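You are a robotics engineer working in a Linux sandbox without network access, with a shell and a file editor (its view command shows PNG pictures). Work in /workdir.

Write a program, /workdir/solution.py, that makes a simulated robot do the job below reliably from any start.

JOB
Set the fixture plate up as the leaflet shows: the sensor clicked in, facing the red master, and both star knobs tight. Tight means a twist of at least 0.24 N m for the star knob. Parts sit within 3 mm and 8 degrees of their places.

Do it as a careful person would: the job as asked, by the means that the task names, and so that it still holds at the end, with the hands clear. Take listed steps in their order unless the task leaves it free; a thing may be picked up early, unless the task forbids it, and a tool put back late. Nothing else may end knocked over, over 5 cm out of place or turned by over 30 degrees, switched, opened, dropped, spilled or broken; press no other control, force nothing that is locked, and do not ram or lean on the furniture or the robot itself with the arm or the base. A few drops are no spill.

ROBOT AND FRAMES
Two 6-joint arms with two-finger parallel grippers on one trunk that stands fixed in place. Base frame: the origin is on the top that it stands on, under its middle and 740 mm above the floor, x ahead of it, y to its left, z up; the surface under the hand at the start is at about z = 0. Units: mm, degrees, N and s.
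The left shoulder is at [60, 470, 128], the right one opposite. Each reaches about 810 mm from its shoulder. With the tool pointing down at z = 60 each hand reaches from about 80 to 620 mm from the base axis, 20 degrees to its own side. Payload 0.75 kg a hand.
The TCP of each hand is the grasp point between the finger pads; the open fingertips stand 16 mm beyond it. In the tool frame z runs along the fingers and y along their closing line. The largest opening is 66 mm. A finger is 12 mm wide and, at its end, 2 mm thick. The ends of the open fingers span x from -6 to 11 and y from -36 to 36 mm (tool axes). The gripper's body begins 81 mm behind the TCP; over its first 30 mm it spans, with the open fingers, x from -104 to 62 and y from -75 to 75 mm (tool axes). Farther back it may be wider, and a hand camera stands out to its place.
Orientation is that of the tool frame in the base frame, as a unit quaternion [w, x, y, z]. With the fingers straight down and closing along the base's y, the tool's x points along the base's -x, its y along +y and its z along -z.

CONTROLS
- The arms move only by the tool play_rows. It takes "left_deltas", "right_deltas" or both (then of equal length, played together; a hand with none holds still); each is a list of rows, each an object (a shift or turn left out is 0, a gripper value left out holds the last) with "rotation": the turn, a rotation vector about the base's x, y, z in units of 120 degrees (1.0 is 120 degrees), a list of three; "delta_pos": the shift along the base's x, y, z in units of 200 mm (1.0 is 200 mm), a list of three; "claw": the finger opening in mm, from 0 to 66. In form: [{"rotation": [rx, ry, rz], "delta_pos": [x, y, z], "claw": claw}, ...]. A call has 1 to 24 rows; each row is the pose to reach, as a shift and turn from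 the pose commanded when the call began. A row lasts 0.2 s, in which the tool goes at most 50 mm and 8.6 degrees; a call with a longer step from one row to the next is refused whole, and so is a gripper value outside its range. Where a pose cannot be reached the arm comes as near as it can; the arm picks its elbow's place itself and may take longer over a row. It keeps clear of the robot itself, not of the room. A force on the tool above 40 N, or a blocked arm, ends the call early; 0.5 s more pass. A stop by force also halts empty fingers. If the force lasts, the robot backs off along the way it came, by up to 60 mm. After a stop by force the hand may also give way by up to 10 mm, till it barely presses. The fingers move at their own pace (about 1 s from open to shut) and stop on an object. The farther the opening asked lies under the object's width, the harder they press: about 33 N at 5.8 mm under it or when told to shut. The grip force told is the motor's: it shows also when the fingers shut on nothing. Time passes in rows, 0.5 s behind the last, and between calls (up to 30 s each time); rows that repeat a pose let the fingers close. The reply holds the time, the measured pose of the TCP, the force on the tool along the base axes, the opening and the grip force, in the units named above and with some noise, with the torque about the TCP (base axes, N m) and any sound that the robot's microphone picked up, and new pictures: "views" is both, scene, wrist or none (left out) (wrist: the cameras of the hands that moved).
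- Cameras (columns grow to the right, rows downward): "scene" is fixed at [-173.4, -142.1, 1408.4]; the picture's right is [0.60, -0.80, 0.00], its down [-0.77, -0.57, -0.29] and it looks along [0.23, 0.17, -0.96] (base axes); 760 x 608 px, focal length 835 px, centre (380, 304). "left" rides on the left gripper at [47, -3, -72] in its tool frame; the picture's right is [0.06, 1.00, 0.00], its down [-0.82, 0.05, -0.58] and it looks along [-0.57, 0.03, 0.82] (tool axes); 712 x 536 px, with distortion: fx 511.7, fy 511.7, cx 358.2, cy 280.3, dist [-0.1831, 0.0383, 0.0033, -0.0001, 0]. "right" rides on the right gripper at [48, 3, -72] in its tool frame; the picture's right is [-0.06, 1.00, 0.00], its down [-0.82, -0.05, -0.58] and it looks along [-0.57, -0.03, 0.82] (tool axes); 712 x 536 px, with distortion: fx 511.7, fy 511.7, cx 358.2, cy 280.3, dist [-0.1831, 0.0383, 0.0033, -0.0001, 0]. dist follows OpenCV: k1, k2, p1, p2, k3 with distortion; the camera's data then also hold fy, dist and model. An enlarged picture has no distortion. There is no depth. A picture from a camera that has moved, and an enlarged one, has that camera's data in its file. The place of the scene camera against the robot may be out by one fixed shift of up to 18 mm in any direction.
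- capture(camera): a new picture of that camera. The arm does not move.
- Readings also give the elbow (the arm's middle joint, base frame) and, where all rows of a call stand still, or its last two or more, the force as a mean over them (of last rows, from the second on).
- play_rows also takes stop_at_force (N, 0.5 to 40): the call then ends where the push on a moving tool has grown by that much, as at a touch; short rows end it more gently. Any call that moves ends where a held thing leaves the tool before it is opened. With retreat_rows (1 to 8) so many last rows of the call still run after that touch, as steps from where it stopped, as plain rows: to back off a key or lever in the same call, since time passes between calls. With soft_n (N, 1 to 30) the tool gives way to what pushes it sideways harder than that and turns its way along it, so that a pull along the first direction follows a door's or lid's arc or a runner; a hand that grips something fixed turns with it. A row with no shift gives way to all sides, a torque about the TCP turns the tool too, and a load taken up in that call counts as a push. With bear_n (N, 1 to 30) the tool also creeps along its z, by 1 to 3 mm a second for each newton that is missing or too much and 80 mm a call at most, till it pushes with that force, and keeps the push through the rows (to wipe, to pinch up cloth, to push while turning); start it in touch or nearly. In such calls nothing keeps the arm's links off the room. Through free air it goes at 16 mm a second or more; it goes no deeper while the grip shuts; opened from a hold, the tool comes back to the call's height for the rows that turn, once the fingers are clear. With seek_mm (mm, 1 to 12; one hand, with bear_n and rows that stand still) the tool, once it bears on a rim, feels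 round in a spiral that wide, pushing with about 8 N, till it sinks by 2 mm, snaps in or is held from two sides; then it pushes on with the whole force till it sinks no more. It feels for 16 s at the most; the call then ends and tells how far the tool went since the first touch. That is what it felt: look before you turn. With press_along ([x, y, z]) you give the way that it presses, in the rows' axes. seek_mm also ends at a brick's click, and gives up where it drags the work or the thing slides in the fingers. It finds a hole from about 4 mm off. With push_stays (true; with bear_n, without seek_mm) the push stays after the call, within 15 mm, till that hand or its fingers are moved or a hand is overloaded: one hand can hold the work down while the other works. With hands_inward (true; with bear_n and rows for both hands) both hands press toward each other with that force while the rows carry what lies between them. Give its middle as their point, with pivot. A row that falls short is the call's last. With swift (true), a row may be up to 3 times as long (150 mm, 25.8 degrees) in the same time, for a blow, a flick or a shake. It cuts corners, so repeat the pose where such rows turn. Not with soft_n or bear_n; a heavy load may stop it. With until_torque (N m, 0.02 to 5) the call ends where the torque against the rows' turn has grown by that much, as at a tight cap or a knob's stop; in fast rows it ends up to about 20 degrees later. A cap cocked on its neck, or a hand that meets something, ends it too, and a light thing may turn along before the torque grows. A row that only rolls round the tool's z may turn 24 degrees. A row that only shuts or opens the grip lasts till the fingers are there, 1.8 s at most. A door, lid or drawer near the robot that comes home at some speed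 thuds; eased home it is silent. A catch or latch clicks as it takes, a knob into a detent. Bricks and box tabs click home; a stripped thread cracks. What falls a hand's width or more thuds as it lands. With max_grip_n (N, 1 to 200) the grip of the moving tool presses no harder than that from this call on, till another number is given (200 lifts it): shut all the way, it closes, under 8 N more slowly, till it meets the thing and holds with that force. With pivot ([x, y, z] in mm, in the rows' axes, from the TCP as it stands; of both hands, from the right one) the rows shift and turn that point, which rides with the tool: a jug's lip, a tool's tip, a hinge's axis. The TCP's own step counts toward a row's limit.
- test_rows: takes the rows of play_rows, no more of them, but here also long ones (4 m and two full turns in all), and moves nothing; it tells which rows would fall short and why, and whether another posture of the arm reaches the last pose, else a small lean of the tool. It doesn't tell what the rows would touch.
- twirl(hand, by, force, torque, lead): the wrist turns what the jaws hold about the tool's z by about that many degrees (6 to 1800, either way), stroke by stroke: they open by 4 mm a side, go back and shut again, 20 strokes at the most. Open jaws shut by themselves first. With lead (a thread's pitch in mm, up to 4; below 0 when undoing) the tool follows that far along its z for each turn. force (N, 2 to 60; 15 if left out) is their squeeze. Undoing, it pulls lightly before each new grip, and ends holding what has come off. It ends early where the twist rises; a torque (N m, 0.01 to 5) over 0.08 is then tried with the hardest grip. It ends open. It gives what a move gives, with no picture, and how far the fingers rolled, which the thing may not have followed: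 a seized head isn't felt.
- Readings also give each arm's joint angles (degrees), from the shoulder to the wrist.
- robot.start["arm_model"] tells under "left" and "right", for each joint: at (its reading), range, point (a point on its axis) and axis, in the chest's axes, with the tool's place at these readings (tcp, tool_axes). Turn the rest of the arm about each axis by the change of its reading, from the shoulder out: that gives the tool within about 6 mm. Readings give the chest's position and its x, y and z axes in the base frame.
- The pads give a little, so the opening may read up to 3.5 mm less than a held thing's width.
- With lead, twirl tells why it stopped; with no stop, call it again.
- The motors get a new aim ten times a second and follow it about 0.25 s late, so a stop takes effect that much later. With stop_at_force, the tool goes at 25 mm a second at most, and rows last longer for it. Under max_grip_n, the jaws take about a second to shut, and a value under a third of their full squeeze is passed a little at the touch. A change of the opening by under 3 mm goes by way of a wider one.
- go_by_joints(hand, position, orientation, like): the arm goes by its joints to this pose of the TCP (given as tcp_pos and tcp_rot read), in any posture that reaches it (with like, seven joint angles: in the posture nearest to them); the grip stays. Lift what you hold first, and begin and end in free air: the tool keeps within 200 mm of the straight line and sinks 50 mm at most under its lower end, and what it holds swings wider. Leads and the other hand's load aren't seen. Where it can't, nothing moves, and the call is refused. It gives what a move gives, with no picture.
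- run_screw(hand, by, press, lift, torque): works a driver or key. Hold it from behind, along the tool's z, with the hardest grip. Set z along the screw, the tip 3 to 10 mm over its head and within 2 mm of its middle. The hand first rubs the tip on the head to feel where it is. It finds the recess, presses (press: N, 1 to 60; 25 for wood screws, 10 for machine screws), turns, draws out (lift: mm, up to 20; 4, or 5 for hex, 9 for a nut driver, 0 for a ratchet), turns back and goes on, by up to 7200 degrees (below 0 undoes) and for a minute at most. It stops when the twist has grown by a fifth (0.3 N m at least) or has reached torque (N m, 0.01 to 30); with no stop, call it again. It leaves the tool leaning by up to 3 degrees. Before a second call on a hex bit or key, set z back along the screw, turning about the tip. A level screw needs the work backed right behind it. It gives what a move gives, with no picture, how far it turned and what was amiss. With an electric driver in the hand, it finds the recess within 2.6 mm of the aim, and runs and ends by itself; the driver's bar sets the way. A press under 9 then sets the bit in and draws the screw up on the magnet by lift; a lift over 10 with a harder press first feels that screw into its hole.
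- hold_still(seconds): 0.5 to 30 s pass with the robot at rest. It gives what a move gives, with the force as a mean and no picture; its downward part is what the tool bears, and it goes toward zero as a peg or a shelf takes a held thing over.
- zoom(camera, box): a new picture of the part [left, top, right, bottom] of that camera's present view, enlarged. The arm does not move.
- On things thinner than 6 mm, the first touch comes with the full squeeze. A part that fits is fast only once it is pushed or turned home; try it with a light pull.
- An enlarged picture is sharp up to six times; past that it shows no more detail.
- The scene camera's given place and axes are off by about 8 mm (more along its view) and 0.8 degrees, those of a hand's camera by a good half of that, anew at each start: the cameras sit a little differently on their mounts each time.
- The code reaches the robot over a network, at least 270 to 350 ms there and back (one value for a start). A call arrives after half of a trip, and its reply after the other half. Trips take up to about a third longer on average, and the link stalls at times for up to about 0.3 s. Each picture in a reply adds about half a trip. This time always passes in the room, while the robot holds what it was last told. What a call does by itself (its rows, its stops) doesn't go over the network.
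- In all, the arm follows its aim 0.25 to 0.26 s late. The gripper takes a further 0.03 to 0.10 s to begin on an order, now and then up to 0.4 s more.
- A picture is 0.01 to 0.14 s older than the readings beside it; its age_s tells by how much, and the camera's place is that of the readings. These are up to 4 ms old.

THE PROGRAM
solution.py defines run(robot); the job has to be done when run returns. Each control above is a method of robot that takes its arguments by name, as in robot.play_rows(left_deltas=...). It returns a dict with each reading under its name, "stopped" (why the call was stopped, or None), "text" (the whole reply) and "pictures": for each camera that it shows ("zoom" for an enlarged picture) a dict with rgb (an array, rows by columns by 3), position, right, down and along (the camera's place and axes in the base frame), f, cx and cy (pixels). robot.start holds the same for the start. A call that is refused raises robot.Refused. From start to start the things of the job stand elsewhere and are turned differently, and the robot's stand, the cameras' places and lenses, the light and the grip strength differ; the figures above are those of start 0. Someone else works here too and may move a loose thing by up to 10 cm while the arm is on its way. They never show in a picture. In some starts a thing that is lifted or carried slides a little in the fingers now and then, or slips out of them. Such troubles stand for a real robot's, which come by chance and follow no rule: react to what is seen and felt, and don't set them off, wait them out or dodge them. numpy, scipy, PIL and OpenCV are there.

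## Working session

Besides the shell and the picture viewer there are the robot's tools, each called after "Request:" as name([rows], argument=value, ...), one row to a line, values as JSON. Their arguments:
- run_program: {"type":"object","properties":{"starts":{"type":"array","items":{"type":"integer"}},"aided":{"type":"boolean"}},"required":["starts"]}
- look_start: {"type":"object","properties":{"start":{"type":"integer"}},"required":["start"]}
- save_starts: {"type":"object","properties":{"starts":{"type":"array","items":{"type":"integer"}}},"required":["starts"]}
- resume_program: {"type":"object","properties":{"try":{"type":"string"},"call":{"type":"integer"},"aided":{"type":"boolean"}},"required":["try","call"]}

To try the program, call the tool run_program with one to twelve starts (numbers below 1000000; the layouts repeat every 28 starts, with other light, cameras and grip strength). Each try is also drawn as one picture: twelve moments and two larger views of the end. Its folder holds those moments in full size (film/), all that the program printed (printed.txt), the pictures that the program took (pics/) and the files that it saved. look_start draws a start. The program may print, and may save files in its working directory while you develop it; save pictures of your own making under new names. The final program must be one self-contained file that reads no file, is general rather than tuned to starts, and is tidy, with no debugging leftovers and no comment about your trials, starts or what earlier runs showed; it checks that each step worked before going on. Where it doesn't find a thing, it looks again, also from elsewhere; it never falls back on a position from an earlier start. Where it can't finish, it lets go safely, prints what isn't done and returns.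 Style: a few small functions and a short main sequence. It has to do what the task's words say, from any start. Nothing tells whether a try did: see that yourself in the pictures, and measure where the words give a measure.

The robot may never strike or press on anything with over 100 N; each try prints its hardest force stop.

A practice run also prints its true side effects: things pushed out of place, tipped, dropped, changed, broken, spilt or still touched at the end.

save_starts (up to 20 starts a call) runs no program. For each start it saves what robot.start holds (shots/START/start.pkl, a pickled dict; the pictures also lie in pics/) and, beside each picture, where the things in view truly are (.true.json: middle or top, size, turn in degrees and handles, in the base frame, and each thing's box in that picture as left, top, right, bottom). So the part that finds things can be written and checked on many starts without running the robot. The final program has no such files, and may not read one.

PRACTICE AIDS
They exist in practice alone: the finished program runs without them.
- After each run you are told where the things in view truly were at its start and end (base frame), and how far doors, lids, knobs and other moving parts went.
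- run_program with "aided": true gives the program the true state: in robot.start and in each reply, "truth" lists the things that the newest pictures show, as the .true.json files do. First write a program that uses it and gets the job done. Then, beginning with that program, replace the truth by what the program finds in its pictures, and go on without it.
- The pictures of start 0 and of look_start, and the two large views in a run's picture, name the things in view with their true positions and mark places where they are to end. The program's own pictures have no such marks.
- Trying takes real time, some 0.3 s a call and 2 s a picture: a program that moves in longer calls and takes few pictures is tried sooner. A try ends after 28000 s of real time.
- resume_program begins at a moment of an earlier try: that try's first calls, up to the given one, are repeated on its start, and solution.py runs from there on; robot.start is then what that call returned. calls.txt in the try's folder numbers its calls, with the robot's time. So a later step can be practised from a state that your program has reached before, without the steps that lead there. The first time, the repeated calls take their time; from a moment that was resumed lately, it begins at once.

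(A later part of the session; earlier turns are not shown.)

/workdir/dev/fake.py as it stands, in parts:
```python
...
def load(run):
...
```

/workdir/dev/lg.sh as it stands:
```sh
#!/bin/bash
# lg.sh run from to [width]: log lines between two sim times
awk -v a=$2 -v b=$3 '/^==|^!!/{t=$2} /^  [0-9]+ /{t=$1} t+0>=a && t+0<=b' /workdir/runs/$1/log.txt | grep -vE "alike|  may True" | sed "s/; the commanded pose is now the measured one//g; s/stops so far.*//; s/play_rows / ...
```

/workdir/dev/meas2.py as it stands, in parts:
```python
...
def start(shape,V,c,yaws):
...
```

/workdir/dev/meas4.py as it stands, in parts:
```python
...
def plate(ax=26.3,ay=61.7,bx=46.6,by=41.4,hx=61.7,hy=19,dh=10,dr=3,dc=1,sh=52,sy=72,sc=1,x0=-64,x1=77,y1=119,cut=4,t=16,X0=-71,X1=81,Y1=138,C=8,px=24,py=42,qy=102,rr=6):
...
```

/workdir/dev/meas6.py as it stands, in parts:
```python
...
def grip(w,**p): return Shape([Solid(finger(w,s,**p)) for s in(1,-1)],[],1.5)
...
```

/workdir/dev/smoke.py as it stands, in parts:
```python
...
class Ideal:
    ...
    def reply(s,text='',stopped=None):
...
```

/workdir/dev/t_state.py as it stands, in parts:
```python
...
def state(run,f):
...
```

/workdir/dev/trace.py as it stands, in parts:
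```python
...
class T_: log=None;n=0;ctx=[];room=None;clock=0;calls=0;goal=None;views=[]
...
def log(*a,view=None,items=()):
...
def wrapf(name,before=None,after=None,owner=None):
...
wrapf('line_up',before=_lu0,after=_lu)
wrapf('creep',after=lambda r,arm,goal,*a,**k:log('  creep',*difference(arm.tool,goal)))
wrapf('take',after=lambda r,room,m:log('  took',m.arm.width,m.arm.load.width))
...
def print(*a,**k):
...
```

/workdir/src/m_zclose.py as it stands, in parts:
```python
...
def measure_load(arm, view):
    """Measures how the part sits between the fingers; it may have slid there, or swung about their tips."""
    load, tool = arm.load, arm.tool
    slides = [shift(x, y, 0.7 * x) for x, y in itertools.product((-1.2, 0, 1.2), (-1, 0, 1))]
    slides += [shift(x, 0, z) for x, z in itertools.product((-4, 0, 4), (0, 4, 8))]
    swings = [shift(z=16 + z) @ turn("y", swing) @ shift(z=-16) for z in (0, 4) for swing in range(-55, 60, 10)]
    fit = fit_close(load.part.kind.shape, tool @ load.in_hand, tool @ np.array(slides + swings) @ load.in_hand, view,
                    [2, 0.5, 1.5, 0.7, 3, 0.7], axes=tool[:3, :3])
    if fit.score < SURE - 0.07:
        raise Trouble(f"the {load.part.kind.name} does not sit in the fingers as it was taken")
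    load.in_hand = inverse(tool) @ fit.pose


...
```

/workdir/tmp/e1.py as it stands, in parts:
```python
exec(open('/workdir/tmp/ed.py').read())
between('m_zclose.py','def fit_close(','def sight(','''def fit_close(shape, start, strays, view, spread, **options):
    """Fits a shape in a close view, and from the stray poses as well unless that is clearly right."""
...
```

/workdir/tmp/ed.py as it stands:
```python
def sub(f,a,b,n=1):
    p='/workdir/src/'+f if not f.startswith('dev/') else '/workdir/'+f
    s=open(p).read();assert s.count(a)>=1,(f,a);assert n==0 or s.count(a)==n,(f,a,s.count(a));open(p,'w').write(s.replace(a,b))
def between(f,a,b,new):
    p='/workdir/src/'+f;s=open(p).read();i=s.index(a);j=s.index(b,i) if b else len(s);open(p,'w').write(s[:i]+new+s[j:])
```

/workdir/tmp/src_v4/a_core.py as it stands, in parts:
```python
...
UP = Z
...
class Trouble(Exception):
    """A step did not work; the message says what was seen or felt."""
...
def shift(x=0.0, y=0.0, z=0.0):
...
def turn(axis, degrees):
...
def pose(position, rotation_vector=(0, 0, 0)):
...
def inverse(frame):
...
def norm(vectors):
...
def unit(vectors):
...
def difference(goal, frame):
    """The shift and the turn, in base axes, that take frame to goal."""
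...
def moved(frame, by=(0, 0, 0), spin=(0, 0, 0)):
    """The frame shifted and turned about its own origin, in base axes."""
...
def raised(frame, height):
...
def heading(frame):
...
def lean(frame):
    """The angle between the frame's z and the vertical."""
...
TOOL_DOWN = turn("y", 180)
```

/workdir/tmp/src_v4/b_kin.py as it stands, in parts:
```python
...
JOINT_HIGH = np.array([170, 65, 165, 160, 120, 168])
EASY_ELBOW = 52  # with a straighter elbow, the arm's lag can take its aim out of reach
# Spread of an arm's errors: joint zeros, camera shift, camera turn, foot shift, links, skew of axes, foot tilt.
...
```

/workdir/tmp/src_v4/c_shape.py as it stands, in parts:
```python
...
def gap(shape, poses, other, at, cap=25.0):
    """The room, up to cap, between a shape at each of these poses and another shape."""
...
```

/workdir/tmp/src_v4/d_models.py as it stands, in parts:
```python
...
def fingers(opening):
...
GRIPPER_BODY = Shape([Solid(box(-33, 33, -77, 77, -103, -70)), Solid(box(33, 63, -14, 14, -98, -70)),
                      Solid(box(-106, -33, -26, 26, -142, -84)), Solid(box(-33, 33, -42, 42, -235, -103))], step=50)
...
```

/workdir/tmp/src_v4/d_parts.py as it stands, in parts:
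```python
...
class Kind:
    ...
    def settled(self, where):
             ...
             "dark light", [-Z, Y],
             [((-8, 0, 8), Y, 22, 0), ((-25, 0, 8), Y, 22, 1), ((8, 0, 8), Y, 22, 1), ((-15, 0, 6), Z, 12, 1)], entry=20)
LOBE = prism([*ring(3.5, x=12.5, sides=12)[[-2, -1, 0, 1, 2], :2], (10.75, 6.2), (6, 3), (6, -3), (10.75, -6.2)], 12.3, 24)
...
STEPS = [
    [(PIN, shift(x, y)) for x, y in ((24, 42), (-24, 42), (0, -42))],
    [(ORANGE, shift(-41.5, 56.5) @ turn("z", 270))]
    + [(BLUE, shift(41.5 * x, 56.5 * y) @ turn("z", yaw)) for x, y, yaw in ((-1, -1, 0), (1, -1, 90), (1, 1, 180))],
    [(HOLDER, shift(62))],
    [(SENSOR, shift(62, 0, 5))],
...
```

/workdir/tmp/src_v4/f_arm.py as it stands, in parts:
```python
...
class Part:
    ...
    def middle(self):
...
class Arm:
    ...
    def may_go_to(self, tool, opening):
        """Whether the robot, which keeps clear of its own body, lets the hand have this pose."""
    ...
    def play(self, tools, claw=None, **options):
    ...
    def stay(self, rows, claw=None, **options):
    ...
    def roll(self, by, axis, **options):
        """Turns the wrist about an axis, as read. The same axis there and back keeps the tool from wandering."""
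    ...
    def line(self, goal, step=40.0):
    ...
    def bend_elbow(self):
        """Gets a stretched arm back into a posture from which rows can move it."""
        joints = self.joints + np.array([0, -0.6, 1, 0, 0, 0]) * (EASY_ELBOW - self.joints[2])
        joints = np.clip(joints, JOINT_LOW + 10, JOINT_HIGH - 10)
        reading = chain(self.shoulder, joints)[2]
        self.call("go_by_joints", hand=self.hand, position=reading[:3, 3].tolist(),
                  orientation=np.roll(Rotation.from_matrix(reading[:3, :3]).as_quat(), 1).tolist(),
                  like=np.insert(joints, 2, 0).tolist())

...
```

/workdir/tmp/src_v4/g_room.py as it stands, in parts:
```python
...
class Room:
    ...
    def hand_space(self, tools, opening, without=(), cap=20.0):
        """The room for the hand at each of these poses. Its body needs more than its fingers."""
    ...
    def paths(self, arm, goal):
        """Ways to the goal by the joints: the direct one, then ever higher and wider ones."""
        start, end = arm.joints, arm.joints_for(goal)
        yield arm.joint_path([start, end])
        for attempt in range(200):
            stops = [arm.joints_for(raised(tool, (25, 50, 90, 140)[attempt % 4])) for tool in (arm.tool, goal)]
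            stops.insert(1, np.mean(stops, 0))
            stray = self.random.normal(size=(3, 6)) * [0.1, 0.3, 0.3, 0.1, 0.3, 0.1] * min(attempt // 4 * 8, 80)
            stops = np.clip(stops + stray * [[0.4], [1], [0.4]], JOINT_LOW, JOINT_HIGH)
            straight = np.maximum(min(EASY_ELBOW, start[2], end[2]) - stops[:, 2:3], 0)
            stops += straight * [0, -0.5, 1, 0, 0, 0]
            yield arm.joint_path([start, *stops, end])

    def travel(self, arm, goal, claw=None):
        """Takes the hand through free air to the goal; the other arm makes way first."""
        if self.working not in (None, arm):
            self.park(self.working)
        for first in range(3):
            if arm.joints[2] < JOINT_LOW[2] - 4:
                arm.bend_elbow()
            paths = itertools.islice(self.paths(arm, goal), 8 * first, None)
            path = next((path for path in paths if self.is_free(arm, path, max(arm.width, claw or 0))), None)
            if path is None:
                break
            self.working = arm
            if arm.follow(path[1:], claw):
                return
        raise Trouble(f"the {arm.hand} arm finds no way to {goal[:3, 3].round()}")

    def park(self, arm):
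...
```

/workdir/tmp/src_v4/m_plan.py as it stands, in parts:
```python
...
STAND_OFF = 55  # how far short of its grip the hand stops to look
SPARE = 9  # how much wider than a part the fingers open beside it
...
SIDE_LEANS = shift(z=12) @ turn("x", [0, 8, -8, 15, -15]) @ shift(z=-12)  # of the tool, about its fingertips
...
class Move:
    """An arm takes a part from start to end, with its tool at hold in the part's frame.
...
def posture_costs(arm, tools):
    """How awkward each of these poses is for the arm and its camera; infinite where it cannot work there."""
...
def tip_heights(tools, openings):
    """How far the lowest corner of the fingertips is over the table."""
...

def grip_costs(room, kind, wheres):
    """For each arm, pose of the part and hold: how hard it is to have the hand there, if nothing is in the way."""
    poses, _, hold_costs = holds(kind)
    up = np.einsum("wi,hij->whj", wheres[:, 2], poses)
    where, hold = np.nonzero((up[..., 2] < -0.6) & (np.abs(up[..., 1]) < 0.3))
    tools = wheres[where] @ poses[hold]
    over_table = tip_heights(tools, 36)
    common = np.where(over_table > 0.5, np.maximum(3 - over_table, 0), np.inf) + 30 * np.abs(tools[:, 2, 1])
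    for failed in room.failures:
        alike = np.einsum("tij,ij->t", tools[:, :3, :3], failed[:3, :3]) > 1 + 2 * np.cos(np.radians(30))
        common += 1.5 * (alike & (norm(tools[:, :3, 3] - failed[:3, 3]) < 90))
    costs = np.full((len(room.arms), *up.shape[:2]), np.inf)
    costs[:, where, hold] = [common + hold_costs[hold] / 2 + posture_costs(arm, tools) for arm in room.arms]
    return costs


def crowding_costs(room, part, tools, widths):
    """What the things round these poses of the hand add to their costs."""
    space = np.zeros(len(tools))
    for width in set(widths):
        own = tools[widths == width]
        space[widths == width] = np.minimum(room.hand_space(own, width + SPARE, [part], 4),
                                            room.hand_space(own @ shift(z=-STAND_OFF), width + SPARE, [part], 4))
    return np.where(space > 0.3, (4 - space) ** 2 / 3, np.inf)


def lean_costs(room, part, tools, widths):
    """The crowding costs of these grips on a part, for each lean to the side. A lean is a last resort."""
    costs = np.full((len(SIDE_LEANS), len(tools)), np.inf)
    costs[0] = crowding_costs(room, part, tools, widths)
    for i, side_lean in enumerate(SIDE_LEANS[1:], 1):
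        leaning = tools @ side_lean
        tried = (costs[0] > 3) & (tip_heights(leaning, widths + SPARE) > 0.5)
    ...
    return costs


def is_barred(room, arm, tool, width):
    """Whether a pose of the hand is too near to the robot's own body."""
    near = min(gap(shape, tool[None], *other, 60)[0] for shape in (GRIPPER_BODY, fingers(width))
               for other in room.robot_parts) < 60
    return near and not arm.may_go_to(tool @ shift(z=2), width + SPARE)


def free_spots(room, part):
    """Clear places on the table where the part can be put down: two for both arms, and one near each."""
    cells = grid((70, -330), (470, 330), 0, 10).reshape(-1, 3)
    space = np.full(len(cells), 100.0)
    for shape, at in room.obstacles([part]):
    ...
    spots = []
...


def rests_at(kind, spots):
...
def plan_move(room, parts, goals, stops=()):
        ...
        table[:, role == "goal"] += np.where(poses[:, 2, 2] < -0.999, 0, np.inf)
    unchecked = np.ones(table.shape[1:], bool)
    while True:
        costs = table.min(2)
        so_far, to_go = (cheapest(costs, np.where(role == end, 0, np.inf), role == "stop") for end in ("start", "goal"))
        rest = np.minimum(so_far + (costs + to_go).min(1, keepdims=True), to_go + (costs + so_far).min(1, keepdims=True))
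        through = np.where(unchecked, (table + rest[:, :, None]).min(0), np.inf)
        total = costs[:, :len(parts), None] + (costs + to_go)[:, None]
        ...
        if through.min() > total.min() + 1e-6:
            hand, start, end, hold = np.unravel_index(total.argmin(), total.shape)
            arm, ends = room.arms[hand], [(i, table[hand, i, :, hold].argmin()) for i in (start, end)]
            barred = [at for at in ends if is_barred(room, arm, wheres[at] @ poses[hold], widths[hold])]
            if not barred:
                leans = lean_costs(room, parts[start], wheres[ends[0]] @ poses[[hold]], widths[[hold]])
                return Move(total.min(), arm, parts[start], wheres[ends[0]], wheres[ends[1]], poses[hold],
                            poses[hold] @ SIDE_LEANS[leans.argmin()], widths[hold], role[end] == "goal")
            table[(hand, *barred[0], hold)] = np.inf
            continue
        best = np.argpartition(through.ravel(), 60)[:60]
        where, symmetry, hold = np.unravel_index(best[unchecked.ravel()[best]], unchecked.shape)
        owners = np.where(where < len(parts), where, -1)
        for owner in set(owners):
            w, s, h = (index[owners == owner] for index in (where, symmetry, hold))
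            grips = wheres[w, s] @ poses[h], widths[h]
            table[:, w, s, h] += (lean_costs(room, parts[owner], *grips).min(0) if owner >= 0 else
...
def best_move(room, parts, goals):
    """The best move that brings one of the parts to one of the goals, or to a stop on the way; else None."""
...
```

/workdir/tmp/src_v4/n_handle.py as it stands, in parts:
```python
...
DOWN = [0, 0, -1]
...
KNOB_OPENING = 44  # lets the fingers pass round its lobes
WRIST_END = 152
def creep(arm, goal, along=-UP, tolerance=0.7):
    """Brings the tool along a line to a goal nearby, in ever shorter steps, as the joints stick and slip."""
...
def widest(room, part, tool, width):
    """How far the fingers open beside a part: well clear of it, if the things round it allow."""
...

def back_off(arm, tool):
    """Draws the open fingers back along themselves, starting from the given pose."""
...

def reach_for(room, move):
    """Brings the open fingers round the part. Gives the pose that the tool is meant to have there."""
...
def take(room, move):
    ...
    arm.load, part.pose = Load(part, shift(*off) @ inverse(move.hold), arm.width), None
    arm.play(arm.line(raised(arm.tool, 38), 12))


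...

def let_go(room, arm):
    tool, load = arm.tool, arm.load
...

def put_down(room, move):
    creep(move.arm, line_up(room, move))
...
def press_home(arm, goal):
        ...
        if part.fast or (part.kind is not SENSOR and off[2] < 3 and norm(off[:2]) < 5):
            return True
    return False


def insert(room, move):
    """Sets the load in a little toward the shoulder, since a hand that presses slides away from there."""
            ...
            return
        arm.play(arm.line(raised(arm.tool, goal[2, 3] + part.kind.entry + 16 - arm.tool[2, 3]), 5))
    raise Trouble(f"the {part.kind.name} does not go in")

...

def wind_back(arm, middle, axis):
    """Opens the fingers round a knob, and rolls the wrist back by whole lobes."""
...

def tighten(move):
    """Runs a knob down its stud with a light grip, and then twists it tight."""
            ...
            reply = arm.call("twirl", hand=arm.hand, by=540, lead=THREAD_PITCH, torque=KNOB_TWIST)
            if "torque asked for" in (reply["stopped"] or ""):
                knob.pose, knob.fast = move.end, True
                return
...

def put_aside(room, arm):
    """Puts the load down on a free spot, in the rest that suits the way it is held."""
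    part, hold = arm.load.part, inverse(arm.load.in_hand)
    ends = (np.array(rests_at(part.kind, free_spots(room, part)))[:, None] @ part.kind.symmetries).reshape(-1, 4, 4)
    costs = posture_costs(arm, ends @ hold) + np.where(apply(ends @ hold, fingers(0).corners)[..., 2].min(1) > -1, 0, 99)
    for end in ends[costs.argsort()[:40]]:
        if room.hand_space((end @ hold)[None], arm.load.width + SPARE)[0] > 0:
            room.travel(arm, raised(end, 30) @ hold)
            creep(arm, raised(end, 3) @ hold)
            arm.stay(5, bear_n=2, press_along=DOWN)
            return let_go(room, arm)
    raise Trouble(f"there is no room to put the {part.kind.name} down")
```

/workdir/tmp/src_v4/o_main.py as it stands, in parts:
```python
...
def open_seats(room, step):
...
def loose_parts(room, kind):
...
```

```bash
cd /workdir && for s in 98 102 91 90 89 92; do echo "--- $s"; grep -E "^(==|!!)" runs/023_start$s/log.txt | cut -c1-130 | grep -B1 -A1 '!!' | grep -v "^--" | head -14; done
```

```text
--- 98
== 678 blue corner locator left final 1.20 [456.4 225.4 0.0] 0 > [257.4 -57.0 32.0] 0 tilt 0 0 w 34
!! 761 Step 2: the blue corner locator is not seen in its seat.
== 779 blue corner locator right final 2.16 [260.7 -54.9 40.3] 13 > [340.4 -57.2 32.0] 0 tilt 6 8 w 34
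== 2327 star knob right STOP 6.10 [110.1 0.1 0.0] 0 > [110.0 0.0 0.0] 0 tilt 0 0 w 28
!! 2379 Stopped: too much has gone wrong.
!! 2385 Not done: star knob.
--- 102
== 338 rest pin left final 2.83 [248.1 263.9 12.0] 0 > [275.4 91.5 32.0] 0 tilt 0 0 w 16
!! 359 Step 1: the rest pin has left the left hand.
== 374 rest pin left STOP 49.94 [248.1 215.4 12.0] 180 > [100.0 0.0 12.0] 180 tilt 0 0 w 16
== 670 rest pin left STOP 55.39 [316.5 235.7 12.0] 180 > [100.0 0.0 12.0] 180 tilt 15 15 w 8
!! 713 Step 1: the fingers shut to 14.4 mm on the rest pin.
== 713 rest pin left STOP 56.98 [316.2 236.2 11.5] 180 > [100.0 0.0 12.0] 180 tilt 15 15 w 8
== 2535 star knob right STOP 6.10 [109.9 0.8 0.0] 0 > [110.0 0.0 0.0] 0 tilt 0 0 w 28
!! 2588 Stopped: too much has gone wrong.
!! 2594 Not done: star knob.
--- 91
== 2069 star knob right STOP 6.10 [109.4 0.8 0.0] 0 > [110.0 0.0 0.0] 0 tilt 0 0 w 28
!! 2123 Stopped: too much has gone wrong.
!! 2129 Not done: star knob.
--- 90
== 1049 clamp strap right final 2.81 [272.0 -325.0 0.0] 0 > [297.8 70.6 64.0] 0 tilt 15 15 w 22
!! 1067 Step 7: the clamp strap has left the right hand.
== 1083 clamp strap right final 2.81 [266.4 -348.7 0.0] 0 > [297.8 70.6 64.0] 0 tilt 15 15 w 22
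!! 1110 Step 7: the clamp strap has left the right hand.
== 1121 clamp strap right final 3.53 [255.6 -355.4 0.0] 0 > [297.8 70.6 64.0] 0 tilt 15 15 w 22
== 1360 star knob left final 0.05 [163.0 91.3 0.0] 0 > [297.8 70.6 76.0] 0 tilt 0 0 w 28
!! 1538 The fixture is set up.
--- 89
== 1364 star knob right final 0.38 [178.1 -332.5 0.0] 0 > [301.6 -168.7 76.0] 0 tilt 0 0 w 28
!! 1561 Step 8: the right arm was stopped: stopped in row 6 (right hand): the held thing left the tool; the commanded pose is now 
== 1561 star knob right final 0.42 [301.6 -167.7 77.4] 2 > [301.6 -168.7 76.0] 0 tilt 2 0 w 28
!! 1568 Step 8: the star knob lies otherwise than it seemed.
== 1568 star knob right final 0.20 [300.7 -168.7 77.1] 1 > [301.6 -168.7 76.0] 0 tilt 1 0 w 28
!! 1642 The fixture is set up.
--- 92
== 395 rest pin right final 2.61 [252.4 56.8 12.0] 0 > [294.3 -144.4 32.0] 0 tilt 0 0 w 16
!! 456 Step 1: the rest pin has slid too far in the fingers.
== 604 rest pin right final 2.42 [101.0 0.6 12.0] 0 > [294.3 -144.4 32.0] 0 tilt 0 0 w 16
== 1877 star knob right final 1.73 [173.7 -565.9 0.0] 0 > [294.1 -174.4 76.0] 0 tilt 0 0 w 28
!! 2067 The fixture is set up.
```

```bash
cd /workdir && dev/lg.sh 023_start90 1049 1175 200 | grep -v " may"; dev/lg.sh 023_start84 1268 1290 200 | grep -v " may"; echo; dev/lg.sh 023_start89 1490 1562 250; echo; dev/lg.sh 023_start98 678 779 170;echo; dev/lg.sh 023_start92 395 604 170 | grep -v " may"; grep -h "clamp strap .* tilt" runs/02[23]*/log.txt | awk '{print $(NF-3),$(NF-2),$7}' | sort | uniq -c | sort -k2n | tr '\n' ';'
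```

```text
== 1049 clamp strap right final 2.81 [272.0 -325.0 0.0] 0 > [297.8 70.6 64.0] 0 tilt 15 15 w 22
  sight 0.76 172 [-0.2 0.8 1.4] [-0.1 0.0 -0.1] #79
  sight 0.78 172 [0.1 0.4 0.1] [-0.3 0.1 0.0] #80
  creep [0.6 0.0 0.8] [-0.2 -0.3 -0.3]
  took 21.60 21.60
!! 1067 Step 7: the clamp strap has left the right hand.
   lost? 0.06 486
   lost? 0.05 486
   lost? 0.07 478
identify 2 1083 2 views 1 s strap[267.9 -350.0 6.0]0
== 1083 clamp strap right final 2.81 [266.4 -348.7 0.0] 0 > [297.8 70.6 64.0] 0 tilt 15 15 w 22
  sight 0.79 167 [0.1 1.1 1.5] [0.4 0.3 0.2] #81
  sight 0.84 170 [-0.0 -0.1 -0.0] [0.2 0.1 0.0] #82
  creep [-0.0 0.1 0.2] [-0.1 0.1 -0.1]
!! 1110 Step 7: the clamp strap has left the right hand.
   lost? 0.12 466
   lost? 0.14 466
   lost? 0.09 466
identify 3 1121 2 views 1 s strap[256.9 -357.0 6.0]0
== 1121 clamp strap right final 3.53 [255.6 -355.4 0.0] 0 > [297.8 70.6 64.0] 0 tilt 15 15 w 22
  sight 0.83 176 [1.5 3.5 1.0] [0.3 0.0 0.2] #83
  sight 0.84 192 [-0.1 0.2 0.0] [-0.1 0.6 0.1] #84
  creep [-1.2 -1.0 -1.8] [-0.0 0.5 -0.2]
  took 21.60 21.60
  measure_load 0.77 147 [-0.7 0.5 0.1] [0.6 0.2 0.4] #85
  plate_in 0.58 225 [0.4 -1.8 0.2] [0.0 0.2 0.1] #86
  creep [1.8 0.8 4.2] [0.6 -0.1 0.7]
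  1165 {bear_n: 4} [1.9 1.4 20.0] [1.1 -0.4 0.5] F [3.0 6.2 2.7] w 21.60 q6 -25.45
  1174 {bear_n: 12, seek_mm: 3} [-0.9 -0.0 -0.2] [2.8 -1.0 0.3] F [2.7 4.9 4.4] w 21.60 q6 -25.99 it sank and bears again, or is held from two sides 
  plate_in 0.57 301 [0.0 -1.3 0.5] [-0.0 0.1 0.1] #87
  check_seated 0.74 179 [-0.1 0.4 0.0] [-0.6 0.2 0.2] #88
check 0.00/0 0.00/0 0.00/0 0.85/331 0.71/335 0.79/313 0.79/312 0.74/389 0.53/34 0.69/37 0.78/473 0.65/423 0.72/452
== 1268 clamp strap right final 3.14 [99.9 -115.0 0.0] 0 > [308.5 67.1 64.0] 0 tilt 15 15 w 22
  sight 0.81 172 [-0.2 0.3 0.6] [0.3 0.3 -0.1] #84
  sight 0.83 172 [0.1 0.1 -0.3] [0.0 0.1 0.0] #85
  creep [-0.3 -0.4 0.6] [0.3 -0.0 0.1]
  took 21.50 21.50
!! 1286 Step 7: the clamp strap has left the right hand.
   lost? 0.00 472
   lost? 0.00 472
   lost? 0.00 472
identify 4 1307 2 views 1 s strap[123.6 -59.3 6.0]0

  1554 twirl {by: 540, lead: 1.25, torque: 0.35} [1.4 -1.2 -13.0] [1.3 -0.6 39.3] F [-0.7 -0.6 1.0] w 66.30 q6 173.80 None fingers rolled: 320.0 | strokes: 4
  1555 {max_grip_n: 200} [1.4 -1.3 -13.1] [1.3 -0.6 39.2] F [0.5 1.3 1.7] w 44.20 q6 173.89
  1558 {} [-0.4 -0.7 -14.7] [3.8 1.3 133.3] F [-3.4 -2.8 3.3] w 48.70 q6 78.48 the arm was blocked (hand on something outside) 
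  1559 {max_grip_n: 200} [-0.4 -1.7 -15.1] [4.0 1.4 131.0] F [-0.3 0.3 4.1] w 47.20 q6 80.61
  1561 {} [0.8 0.2 20.9] [4.1 1.6 134.9] F [1.4 0.9 2.8] w 42.80 q6 76.93 the held thing left the tool 
!! 1561 Step 8: the right arm was stopped: the held thing left the tool.
== 1561 star knob right final 0.42 [301.6 -167.7 77.4] 2 > [301.6 -168.7 76.0] 0 tilt 2 0 w 28
  sight 0.49 97 [0.0 -0.5 -2.1] [0.8 -1.5 -9.5] #99
  sight 0.62 113 [-1.1 -0.4 1.7] [-1.5 1.0 -4.4] #100

== 678 blue corner locator left final 1.20 [456.4 225.4 0.0] 0 > [257.4 -57.0 32.0] 0 tilt 0 0 w 34
  sight 0.73 189 [0.0 -0.6 -0.1] [0.0 0.1 0.1] #37
  sight 0.75 210 [-0.3 -0.1 -0.2] [-0.0 -0.0 -0.0] #38
  creep [0.3 -0.5 -0.5] [0.4 1.0 0.0]
  took 33.10 33.10
  measure_load 0.69 188 [1.4 -0.0 -0.6] [0.0 0.8 0.1] #39
  plate_in 0.75 62 [-0.2 -0.4 -0.1] [0.1 -0.0 -0.0] #40
  creep [-1.1 -1.5 2.0] [0.4 -0.2 0.2]
  737 {bear_n: 4} [-0.7 -1.3 9.6] [0.2 -0.2 0.1] F [-2.5 6.8 0.2] w 33.10 q6 112.55
  755 {bear_n: 12, seek_mm: 3} [0.2 0.1 -0.4] [-0.9 0.2 -0.2] F [-1.1 -9.4 10.3] w 33.10 q6 113.42 None 
  plate_in 0.60 179 [-0.1 0.0 -0.3] [-0.0 0.0 -0.1] #41
  check_seated 0.12 234 [0.1 -0.0 2.6] [-0.5 1.0 -1.2] #42
!! 761 Step 2: the blue corner locator is not seen in its seat.
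   lost? 0.23 380
   lost? 0.24 499
   lost? 0.24 369
identify 2 779 2 views 3 s locator[263.3 -46.3 51.0]13
== 779 blue corner locator right final 2.16 [260.7 -54.9 40.3] 13 > [340.4 -57.2 32.0] 0 tilt 6 8 w 34
  sight 0.82 183 [0.0 -0.5 0.2] [-0.7 0.4 -0.1] #43
  sight 0.72 201 [-0.4 -0.1 0.6] [-1.1 2.8 -1.0] #44
  creep [-0.1 -0.5 -2.6] [0.2 0.1 -0.1]
  took 33.60 33.60
  measure_load 0.52 173 [0.1 0.8 -0.7] [0.5 0.4 -0.9] #45
  plate_in 0.73 102 [0.3 -0.4 -0.0] [0.1 -0.0 0.0] #46
  creep [-0.9 -0.1 -0.8] [-0.2 0.5 0.0]

== 395 rest pin right final 2.61 [252.4 56.8 12.0] 0 > [294.3 -144.4 32.0] 0 tilt 0 0 w 16
  sight 0.56 56 [-0.4 -0.1 -0.1] [0.5 -0.3 0.2] #1
  sight 0.67 62 [-0.3 -0.1 -0.4] [0.0 -0.2 0.4] #2
  creep [-0.3 -1.1 -3.9] [0.2 0.0 0.4]
  took 14.60 14.60
  measure_load 0.61 29 [0.5 0.8 1.1] [-0.6 0.2 -0.0] #3
  plate_in 0.59 248 [0.1 0.2 -0.1] [-0.1 0.1 -0.0] #4
!! 456 Step 1: the rest pin has slid too far in the fingers.
put_aside
  creep [1.1 -0.5 -2.2] [-0.6 0.1 0.0]
  481 {bear_n: 2} [-195.4 140.7 -25.2] [0.6 1.0 150.3] F [-0.8 -3.9 4.5] w 14.50 q6 -138.38
identify 3 604 24 views 6 s pin[214.1 -41.3 12.0]0
== 604 rest pin right final 2.42 [101.0 0.6 12.0] 0 > [294.3 -144.4 32.0] 0 tilt 0 0 w 16
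  sight 0.52 48 [1.2 0.3 -0.1] [-0.4 -0.2 -0.0] #5
  sight 0.60 62 [0.2 -0.2 -0.1] [0.3 0.4 -0.4] #6
  creep [0.3 0.9 -2.5] [-0.6 0.5 0.1]
  took 14.20 14.20
  measure_load 0.61 32 [0.5 -0.2 0.7] [-1.4 -0.2 -0.0] #7
  plate_in 0.66 271 [-0.1 0.3 -0.2] [-0.1 0.0 0.0] #8
  creep [0.3 -0.4 0.5] [0.7 -0.6 -0.2]
      1 0 0 1.70;      1 0 0 2.42;      1 0 0 2.99;      1 0 0 7.83;     11 0 0 1.49;      1 8 8 2.22;      1 8 8 2.78;      1 15 15 3.14;      1 15 15 3.53;      1 15 15 3.81;      2 15 15 2.81;      1 30 30 7.85;
```

```bash
cd /workdir && grep -H "twirl" runs/02[23]*/log.txt | sed -E "s/runs\/0//; s/\/log.txt: +/ /; s/twirl \{.*\} \[/[/; s/ F \[[^]]*\]//; s/'//g; s/fingers rolled/r/; s/the twist rose//; s/stops so far.*//" | cut -c1-175; dev/lg.sh 023_start89 1364 1556 170 | tail -24
```

```text
23_start102 1665 [1.8 1.6 -4.0] [0.8 -0.6 -168.9] w 65.70 q6 19.29 the twist at the wrist rose to the torque asked for r: 324.0 | strokes: 4 | stopped: the twist at the wrist 
23_start84 1510 [1.0 -2.6 -2.9] [1.9 0.0 113.9] w 65.90 q6 97.51 None r: 540.0 | strokes: 5
23_start84 1557 [-1.6 3.0 0.5] [1.9 -0.4 61.5] w 45.00 q6 150.51 the twist at the wrist rose to the torque asked for r: 393.0 | strokes: 5 | stopped: the twist at the wrist ro
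23_start87 2000 [0.0 0.6 0.9] [-0.2 -0.6 -169.0] w 42.80 q6 18.63 the twist at the wrist rose to the torque asked for r: 324.0 | strokes: 4 | stopped: the twist at the wrist r
23_start88 1534 [-0.7 -0.5 13.5] [1.0 0.4 -107.3] w 65.50 q6 -40.28 the twist at the wrist rose to the torque asked for r: 349.0 | strokes: 4 | stopped: the twist at the wrist
23_start88 1682 [-0.8 -1.1 3.0] [1.0 -1.0 -118.5] w 43.30 q6 -26.18 the twist at the wrist rose to the torque asked for r: 349.0 | strokes: 4 | stopped: the twist at the wrist
23_start89 1359 [-3.9 -2.1 -3.7] [-2.3 -3.6 -167.0] w 66.00 q6 20.60 the twist at the wrist rose to the torque asked for r: 321.0 | strokes: 4 | stopped: the twist at the wris
23_start89 1554 [1.4 -1.2 -13.0] [1.3 -0.6 39.3] w 66.30 q6 173.80 None r: 320.0 | strokes: 4
23_start89 1606 twirl {by: 540, lead: 1.25, torque: 0.35} w 42.20 q6 -108.62 the twist at the wrist rose to the torque asked for 
23_start90 1355 [-3.0 -2.0 3.8] [-1.9 -2.1 -176.9] w 64.10 q6 28.07 the twist at the wrist rose to the torque asked for r: 325.0 | strokes: 4 | stopped: the twist at the wrist
23_start90 1506 [1.2 1.6 -0.2] [0.3 -1.3 133.8] w 63.60 q6 78.33 the twist at the wrist rose to the torque asked for r: 323.0 | strokes: 4 | stopped: the twist at the wrist ro
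23_start91 1214 [-0.4 -0.1 0.3] [1.0 -0.1 82.7] w 43.20 q6 131.06 the twist at the wrist rose to the torque asked for r: 304.0 | strokes: 4 | stopped: the twist at the wrist r
23_start92 1872 [1.7 2.1 -0.7] [1.0 1.0 -150.2] w 66.20 q6 4.51 the twist at the wrist rose to the torque asked for r: 331.0 | strokes: 5 | stopped: the twist at the wrist ros
23_start92 2033 [0.4 -0.0 1.2] [-0.1 0.1 -167.8] w 43.00 q6 22.35 the twist at the wrist rose to the torque asked for r: 321.0 | strokes: 4 | stopped: the twist at the wrist r
23_start97 1298 [-1.7 2.5 -2.3] [1.7 -0.7 79.4] w 43.20 q6 133.82 the twist at the wrist rose to the torque asked for r: 336.0 | strokes: 5 | stopped: the twist at the wrist r
23_start97 1459 [-1.3 -1.2 0.0] [2.0 -0.3 -132.3] w 65.40 q6 -14.13 the twist at the wrist rose to the torque asked for r: 346.0 | strokes: 4 | stopped: the twist at the wrist
23_start98 1463 [-2.6 -1.4 5.7] [2.1 0.3 -179.8] w 63.80 q6 30.27 the twist at the wrist rose to the torque asked for r: 324.0 | strokes: 4 | stopped: the twist at the wrist r
  1405 {bear_n: 4} [-0.0 -0.3 7.2] [0.2 -0.3 0.1] F [-4.1 -4.2 7.1] w 26.90 q6 -146.44
  1409 {bear_n: 4, until_torque: 0.3} [-0.7 0.2 5.7] [1.3 1.6 62.1] F [-1.4 -1.9 10.4] w 26.90 q6 150.84
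  1412 {bear_n: 4} [-0.8 0.3 5.8] [1.3 1.6 62.1] F [1.4 3.9 -16.5] w 26.90 q6 150.94
  1414 {max_grip_n: 200} [-1.5 -1.2 6.5] [1.1 2.0 61.8] F [-0.9 -0.7 -2.2] w 44.20 q6 151.20
  creep [-0.4 0.1 0.2] [0.1 -0.0 0.0]
  1427 {max_grip_n: 12} [-1.6 -0.8 2.4] [1.0 -0.7 1.7] F [1.7 2.0 -0.6] w 27.30 q6 -148.12
  1431 {until_torque: 0.2} [-0.9 -0.9 1.9] [1.8 1.1 62.5] F [3.0 4.2 1.3] w 27.50 q6 150.12
  1432 {max_grip_n: 200} [-1.0 -0.9 2.0] [1.9 1.0 61.8] F [3.0 2.6 -1.2] w 44.50 q6 150.69
  1439 {max_grip_n: 12} [-1.4 -0.9 0.7] [0.6 -0.5 1.9] F [3.6 4.8 0.4] w 26.20 q6 -148.17
  1443 {until_torque: 0.2} [-1.1 -0.6 -0.6] [1.8 1.6 62.2] F [3.3 4.8 -0.3] w 25.90 q6 150.30
  1445 {max_grip_n: 200} [1.1 -0.8 0.3] [1.8 0.9 61.5] F [3.0 3.7 -1.7] w 43.70 q6 150.91
  1451 {max_grip_n: 12} [-1.3 -0.7 0.4] [0.6 -0.7 1.6] F [3.7 4.8 -0.3] w 27.40 q6 -147.84
  1455 {until_torque: 0.2} [-0.9 0.1 1.1] [1.9 1.1 62.4] F [4.1 5.9 0.5] w 27.40 q6 150.18
  1456 {max_grip_n: 200} [-0.9 0.0 1.1] [2.0 1.3 62.1] F [2.9 3.5 -1.2] w 44.50 q6 150.37
  creep [-0.8 -0.3 -1.3] [-0.4 0.3 0.0]
  1467 {max_grip_n: 12} [-1.5 -0.4 3.2] [0.2 -0.5 1.3] F [1.7 0.3 -0.1] w 27.60 q6 -147.43
  1471 {until_torque: 0.2} [-0.7 -0.3 4.4] [1.5 2.1 62.2] F [1.1 0.2 -0.3] w 27.60 q6 150.35
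  1473 {max_grip_n: 200} [-0.6 1.4 4.7] [1.8 1.8 62.1] F [2.4 2.1 -0.8] w 44.50 q6 150.44
  creep [0.1 0.7 0.5] [-0.3 0.2 -0.0]
  1481 {max_grip_n: 12} [-0.6 -0.6 4.2] [0.6 -0.5 2.1] F [3.5 5.3 -0.3] w 27.50 q6 -148.50
  1485 {until_torque: 0.2} [-0.8 0.4 4.3] [2.1 1.3 62.4] F [3.7 5.6 -0.9] w 27.50 q6 149.95
  1486 {max_grip_n: 200} [-0.4 0.0 4.3] [1.9 1.2 61.5] F [3.1 2.5 -0.7] w 44.40 q6 150.97
  1554 twirl {by: 540, lead: 1.25, torque: 0.35} [1.4 -1.2 -13.0] [1.3 -0.6 39.3] F [-0.7 -0.6 1.0] w 66.30 q6 173.80 None fingers rolled: 320.0 | strokes: 4
  1555 {max_grip_n: 200} [1.4 -1.3 -13.1] [1.3 -0.6 39.2] F [0.5 1.3 1.7] w 44.20 q6 173.89
```

```bash
cd /workdir && export OMP_NUM_THREADS=1 OPENBLAS_NUM_THREADS=1 && cat > tmp/e2.py <<'E'
exec(open('/workdir/tmp/ed.py').read())
sub('m_zclose.py','''    swings = [shift(z=16 + z) @ turn("y", swing) @ shift(z=-16) for z in (0, 4) for swing in range(-55, 60, 10)]
''','''    swings = [shift(z=z) @ turn("y", swing) @ shift(z=-z) for z in (4, 8, 12, 16) for swing in range(-55, 60, 10)]
''')
sub('d_parts.py','''[((-8, 0, 8), Y, 22, 0), ((-25, 0, 8), Y, 22, 1), ((8, 0, 8), Y, 22, 1), ((-15, 0, 6), Z, 12, 1)], entry=20)''',
 '''[((-4, 0, 6), Y, 22, 0), ((-18, 0, 6), Y, 22, 3), ((8, 0, 6), Y, 22, 3), ((-12, 0, 6), Z, 12, 1)],
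             entry=20)''')
# joint directions
sub('f_arm.py','like=np.insert(joints, 2, 0).tolist())','like=np.insert(joints * JOINT_SIGNS, 2, 0).tolist())')
sub('b_kin.py','EASY_ELBOW = 52','JOINT_SIGNS = np.array([-1, 1, 1, -1, 1, -1])  # of the robot\'s own readings\nEASY_ELBOW = 52')
# travel
sub('g_room.py','''[0.1, 0.3, 0.3, 0.1, 0.3, 0.1] * min''','''[0.2, 0.3, 0.3, 0.1, 0.3, 0.6] * min''')
sub('g_room.py','''    def travel(self, arm, goal, claw=None):
        """Takes the hand through free air to the goal; the other arm makes way first."""
        if self.working not in (None, arm):
            self.park(self.working)
''','''    def make_way(self, arm):
        if self.working not in (None, arm):
            self.park(self.working)

    def travel(self, arm, goal, claw=None):
        """Takes the hand through free air to the goal; the other arm makes way first."""
        self.make_way(arm)
''')
sub('g_room.py','''        raise Trouble(f"the {arm.hand} arm finds no way''','''        self.failures.append(goal)
        raise Trouble(f"the {arm.hand} arm finds no way''')
between('m_plan.py','def crowding_costs(','def lean_costs(','''def crowding_costs(room, part, tools, widths):
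    """What the things round these poses of the hand add to their costs. A hand that lifts needs room to stray."""
    space, lifted = np.zeros((2, len(tools)))
    for width in set(widths):
        own = tools[widths == width]
        space[widths == width] = np.min([room.hand_space(own @ shift(z=-back), width + spare, [part], 4)
                                         for back, spare in ((0, 0), (0, SPARE), (STAND_OFF, SPARE))], 0)
        lifted[widths == width] = room.hand_space(own @ shift(z=-9), width + SPARE, [part], 9)
    return np.where(space > 0.3, (4 - space) ** 2 / 3 + (9 - lifted) ** 2 / 20, np.inf)


''')
between('m_plan.py','def is_barred(','def free_spots(','''def is_barred(room, arm, tool, width):
    """Whether a pose of the hand is too near to the robot's own body."""
    if min(gap(shape, tool[None], *other, 60)[0] for shape in (GRIPPER_BODY, fingers(width))
           for other in room.robot_parts) >= 60:
        return False
    room.make_way(arm)
    return not arm.may_go_to(tool @ shift(z=2), width + SPARE)


''')
between('m_plan.py','            hand, start, end, hold = np.unravel_index(total','        best = np.argpartition','''            hand, start, end, hold = np.unravel_index(total.argmin(), total.shape)
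            grips = [(hand, start, hold), (hand, end, hold)]
            if role[end] == "stop":
                next_hand, next_hold = divmod((costs[:, end] + onward[:, 0]).argmin(), len(poses))
                grips.append((next_hand, end, next_hold))
            grips = [(a, w, table[a, w, :, h].argmin(), h) for a, w, h in grips]
            barred = next(filter(is_ruled_out, grips), None)
            if not barred:
                begin, finish = (wheres[grip[1:3]] for grip in grips[:2])
                way_in = SIDE_LEANS[lean_costs(room, parts[start], begin @ poses[[hold]], widths[[hold]]).argmin()]
                return Move(total.min(), room.arms[hand], parts[start], begin, finish, poses[hold],
                            poses[hold] @ way_in, widths[hold], role[end] == "goal")
            table[barred] = np.inf
            continue
''')
sub('m_plan.py','''    unchecked = np.ones(table.shape[1:], bool)
''','''    unchecked = np.ones(table.shape[1:], bool)
    is_ruled_out = functools.lru_cache(None)(lambda grip: is_barred(
        room, room.arms[grip[0]], wheres[grip[1:3]] @ poses[grip[3]], widths[grip[3]]))
''')
sub('m_plan.py','''        rest = np.minimum(so_far + (costs + to_go).min(1, keepdims=True), to_go + (costs + so_far).min(1, keepdims=True))
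''','''        onward, hither = ((costs + way).min(1, keepdims=True) for way in (to_go, so_far))
        rest = np.minimum(so_far + onward, to_go + hither)
''')
# handling
between('n_handle.py','def back_off(','def reach_for(','''def withdraw(arm, start, way):
    """Moves the tool straight out from start. Short first steps take up the joints' friction, which leads it astray."""
    for distance in (6, 6, 8, 12, 20):
        arm.play([moved(start, distance * unit(way))])
    arm.play(arm.line(moved(start, way), 15))


def back_off(arm, tool):
    """Draws the open fingers back along themselves, starting from the given pose."""
    withdraw(arm, tool, -STAND_OFF * tool[:3, 2])


''')
sub('n_handle.py','''    arm.play(arm.line(raised(arm.tool, 38), 12))
''','''    withdraw(arm, arm.tool, 30 * UP)
''')
sub('n_handle.py','''        arm.play(arm.line(raised(arm.tool, goal[2, 3] + part.kind.entry + 16 - arm.tool[2, 3]), 5))
''','''        withdraw(arm, arm.tool, max(goal[2, 3] + part.kind.entry + 14 - arm.tool[2, 3], 20) * UP)
''')
between('n_handle.py','def wind_back(','def tighten(','''def centre_on(arm, middle):
    upright = shift(*middle) @ turn("z", heading(arm.tool @ TOOL_DOWN)) @ TOOL_DOWN
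    if np.greater(norm(np.array(difference(upright, arm.tool))), (3.5, 2.5)).any():
        creep(arm, upright, tolerance=3)


def wind_back(arm, middle, axis):
    """Opens the fingers round a knob, and rolls the wrist back by whole lobes."""
    arm.stay(1, KNOB_OPENING, max_grip_n=200)
    if arm.tool[2, 3] < middle[2] - 6:
        centre_on(arm, middle)
    arm.roll(-60 * ((arm.joints[5] + WRIST_END + 10) // 60), axis)
    centre_on(arm, middle)


''')
sub('n_handle.py','''            if "torque asked for" in (reply["stopped"] or ""):
''','''            if "torque asked for" in (reply["stopped"] or "") and arm.tool[2, 3] > tool[2, 3] - 5:  # over the strap
''')
between('n_handle.py','def put_aside(',None,'''def put_aside(room, arm):
    """Puts the load down on a free spot, in the rest that suits the way it is held."""
    part, hold = arm.load.part, inverse(arm.load.in_hand)
    ends = (np.array(rests_at(part.kind, free_spots(room, part)))[:, None] @ part.kind.symmetries).reshape(-1, 4, 4)
    tools = ends @ hold
    costs = posture_costs(arm, tools) + failure_costs(room, raised(tools, 30)) + 99 * (tip_heights(tools, 0) < -1)
    for tool in tools[costs.argsort()[:60]]:
        if room.hand_space(tool[None], arm.load.width + SPARE)[0] > 3 and not is_barred(room, arm, tool, 30):
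            room.travel(arm, raised(tool, 30))
            creep(arm, raised(tool, 3))
            arm.stay(5, bear_n=2, press_along=DOWN)
            return let_go(room, arm)
    raise Trouble(f"there is no room to put the {part.kind.name} down")
''')
sub('m_plan.py','''    for failed in room.failures:
        alike = np.einsum("tij,ij->t", tools[:, :3, :3], failed[:3, :3]) > 1 + 2 * np.cos(np.radians(30))
        common += 1.5 * (alike & (norm(tools[:, :3, 3] - failed[:3, 3]) < 90))
''','''    common += failure_costs(room, tools)
''')
sub('m_plan.py','def grip_costs(','''def failure_costs(room, tools):
    """What it adds to a pose of the hand that things have gone wrong at poses like it."""
    costs = np.zeros(len(tools))
    for failed in room.failures:
        alike = np.einsum("tij,ij->t", tools[:, :3, :3], failed[:3, :3]) > 1 + 2 * np.cos(np.radians(30))
        costs += 1.5 * (alike & (norm(tools[:, :3, 3] - failed[:3, 3]) < 90))
    return costs


def grip_costs(''')
E
python3 tmp/e2.py && cat > tmp/t7.py <<'E'
exec(open('/workdir/dev/t_state.py').read())
import re
# replay the planner on saved states and compare with the logged moves
for run in sys.argv[1:]:
    moves=[l for l in open(f'runs/{run}/log.txt') if l.startswith('==')]
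    for n,l in enumerate(moves,1):
        if not os.path.exists(f'runs/{run}/s{n:02d}.pkl') or n>20:break
        room=state(run,f'runs/{run}/s{n:02d}.pkl');step=next(s for s in STEPS if open_seats(room,s));seats=open_seats(room,step);kind=seats[0][0]
        parts=loose_parts(room,kind);t=time.time()
        m=best_move(room,parts,[room.plate@s for k,s in seats if k is kind])
        o=l.split('[')[0].split()
        if m is None:print(run[4:],n,kind.name[-6:],'NONE');continue
        tool=m.end@m.hold
        print(run[4:],n,kind.name[-6:],o[-3][0],o[-2][0],o[-1],l.split('tilt')[1].strip(),'|',m.arm.hand[0],'f' if m.final else 'S',f'{m.cost:.2f}',round(180-lean(m.start@m.hold)),round(180-lean(tool)),m.width,'tip',tip_heights((inverse(m.end)@tool)[None],0)[0].round(1),'sp',room.hand_space(tool[None],m.width,[m.part])[0].round(1),room.hand_space(tool[None]@shift(z=-9),m.width+9,[m.part])[0].round(1),f'{time.time()-t:.0f}s')
E
python3 tmp/t7.py 023_start88 & python3 tmp/t7.py 023_start85 > tmp/o2.txt; wait; head -12 tmp/o2.txt
```

```text
start88 1 st pin r f 2.42 0 0 w 16 | r f 2.47 0 0 16 tip 3.0 sp 3.0 11.6 52s
start88 2 st pin l f 2.83 0 0 w 16 | l f 3.03 0 0 16 tip 4.0 sp 4.0 7.1 53s
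start88 3 st pin l f 3.01 8 8 w 16 | r f 3.46 8 8 16 tip 3.5 sp 3.5 12.0 20s
start88 4 st pin r S 22.99 0 0 w 16 | r S 23.44 0 0 16 tip 1.5 sp 20.0 20.0 11s
start88 5 st pin r f 15.50 45 45 w 16 | r f 16.15 45 45 16 tip 3.7 sp 3.1 6.2 4s
start88 6 ocator l f 1.12 0 0 w 34 | l f 1.17 0 0 34 tip 3.0 sp 3.0 8.1 1s
start88 7 ocator l f 1.12 0 0 w 34 | l f 1.17 0 0 34 tip 3.0 sp 3.0 8.1 1s
start88 8 ocator l f 5.86 8 8 w 13 | l f 6.06 8 8 13 tip 3.3 sp 3.3 7.7 1s
start88 9 ocator l f 6.18 15 15 w 13 | l f 6.38 15 15 13 tip 3.1 sp 3.1 7.4 0s
start88 10 holder l f 2.01 8 8 w 24 | l f 2.01 8 8 24 tip 3.5 sp 3.5 12.2 1s
start88 11 sensor l f 2.53 15 15 w 24 | l f 3.20 15 15 24 tip 18.1 sp 3.5 7.2 1s
start88 12 sensor l f 3.50 15 15 w 24 | l f 3.23 15 15 24 tip 18.1 sp 3.5 7.2 1s
start88 13 l post l f 0.05 0 0 w 18 | l f 0.05 0 0 18 tip 4.0 sp 4.0 12.7 1s
start88 14 l post l f 3.31 30 30 w 18 | l f 3.31 30 30 18 tip 6.2 sp 6.2 9.0 0s
start88 15 master r f 0.05 0 0 w 28 | r f 0.05 0 0 28 tip 28.0 sp 20.0 20.0 4s
start88 16  strap r f 1.49 0 0 w 22 | r f 2.09 0 0 22 tip 3.0 sp 6.6 11.0 1s
start88 17  strap r f 1.49 0 0 w 22 | r f 2.09 0 0 22 tip 3.0 sp 6.6 11.0 0s
start88 18 r knob r f 0.05 0 0 w 28 | r f 0.05 0 0 28 tip 5.0 sp 5.1 13.8 1s
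start88 19 r knob r f 0.66 0 0 w 28 | r f 0.66 0 0 28 tip 5.0 sp 5.1 13.8 1s
start85 1 st pin l f 3.19 8 8 w 16 | l f 3.64 8 8 16 tip 3.3 sp 3.3 6.5 28s
start85 2 st pin l f 4.22 8 8 w 16 | l f 4.67 8 8 16 tip 3.3 sp 3.3 6.5 31s
start85 3 st pin r f 3.69 1 0 w 16 | r f 4.14 1 0 16 tip 6.0 sp 6.0 12.6 42s
start85 4 st pin r f 3.69 1 0 w 16 | r f 4.14 1 0 16 tip 6.0 sp 6.0 12.6 35s
start85 5 st pin r f 3.69 1 0 w 16 | r f 4.14 1 0 16 tip 6.0 sp 6.0 12.6 35s
start85 6 st pin r f 3.69 1 0 w 16 | r f 4.14 1 0 16 tip 6.0 sp 6.0 12.6 38s
start85 7 st pin l f 6.70 8 8 w 16 | l f 4.67 8 8 16 tip 3.3 sp 3.3 6.5 9s
start85 8 ocator l f 1.12 0 0 w 34 | l f 1.17 0 0 34 tip 3.0 sp 3.0 8.1 1s
start85 9 ocator r f 2.21 15 15 w 34 | r f 1.17 0 0 34 tip 3.0 sp 3.0 8.1 1s
start85 10 ocator l f 3.40 15 15 w 34 | l f 3.78 15 15 34 tip 5.0 sp 3.9 8.1 0s
start85 11 ocator l f 7.80 22 22 w 13 | l f 8.34 22 22 13 tip 5.7 sp 3.3 7.6 1s
start85 12 ocator r f 4.37 15 15 w 34 | r f 4.75 15 15 34 tip 4.6 sp 3.9 8.1 1s
```

```bash
cd /workdir && export OMP_NUM_THREADS=1 OPENBLAS_NUM_THREADS=1 && cat > tmp/e3.py <<'E'
exec(open('/workdir/tmp/ed.py').read())
between('n_handle.py','def let_go(','def put_down(','''def let_go(room, arm, seated_at=None):
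    tool, load, arm.load = arm.tool, arm.load, None
    load.part.pose = load.part.kind.settled(tool @ load.in_hand) if seated_at is None else seated_at
    arm.stay(3, widest(room, load.part, tool, load.width + 1))
    back_off(arm, tool)


''')
sub('n_handle.py','''            let_go(room, arm)
            if not part.fast:''','''            let_go(room, arm, move.end)
            if not part.fast:''')
sub('n_handle.py','''            return True
    return False
''','''            return True
    return part.fast
''')
sub('dev/trace.py',"wrapf('creep',","wrapf('withdraw',before=lambda *a:setattr(T_,'wd',[]),after=lambda r,arm,s,w:log('  withdraw',max(T_.wd),*difference(arm.tool,moved(s,w))[:1]))\nwrapf('play',after=lambda r,arm,tools,*a,**k:T_.ctx[-2:-1]==['withdraw'] and T_.wd.append(round(float(norm((arm.tool-tools[-1])[:2,3])),1)),owner=Arm)\nwrapf('creep',")
E
python3 tmp/e3.py && dev/build.sh dev/trace.py && (python3 dev/smoke.py 023_start84 | tail -3 & python3 dev/smoke.py 023_start86 | tail -3; wait); grep -E "^(!!|TRACE)" tmp/smoke_023_start8[46]/log.txt | head; grep -E "^==" tmp/smoke_023_start84/log.txt | tail -4; grep withdraw tmp/smoke_023_start84/log.txt | head -3
```

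```text
The fixture is set up.
The fixture is set up.
tmp/smoke_023_start84/log.txt:!! 1123 The fixture is set up.
tmp/smoke_023_start86/log.txt:!! 1130 The fixture is set up.
== 725 clamp strap right final 4.11 [99.9 -115.0 0.0] 0 > [308.5 67.1 64.0] 0 tilt 15 15 w 22
== 775 star knob right final 0.05 [273.0 -187.0 0.0] 0 > [306.9 -76.9 76.0] 0 tilt 0 0 w 28
== 928 star knob right STOP 6.10 [484.8 -262.6 0.0] 0 > [110.0 0.0 0.0] 0 tilt 0 0 w 28
== 973 star knob left final 0.05 [110.0 -0.0 0.0] 0 > [308.5 67.1 76.0] 0 tilt 0 0 w 28
  withdraw 0.00 [0.0 -0.0 -0.0]
  withdraw 0.00 [0.0 -0.0 -0.0]
  withdraw 0.00 [-0.0 -0.0 -0.0]
```

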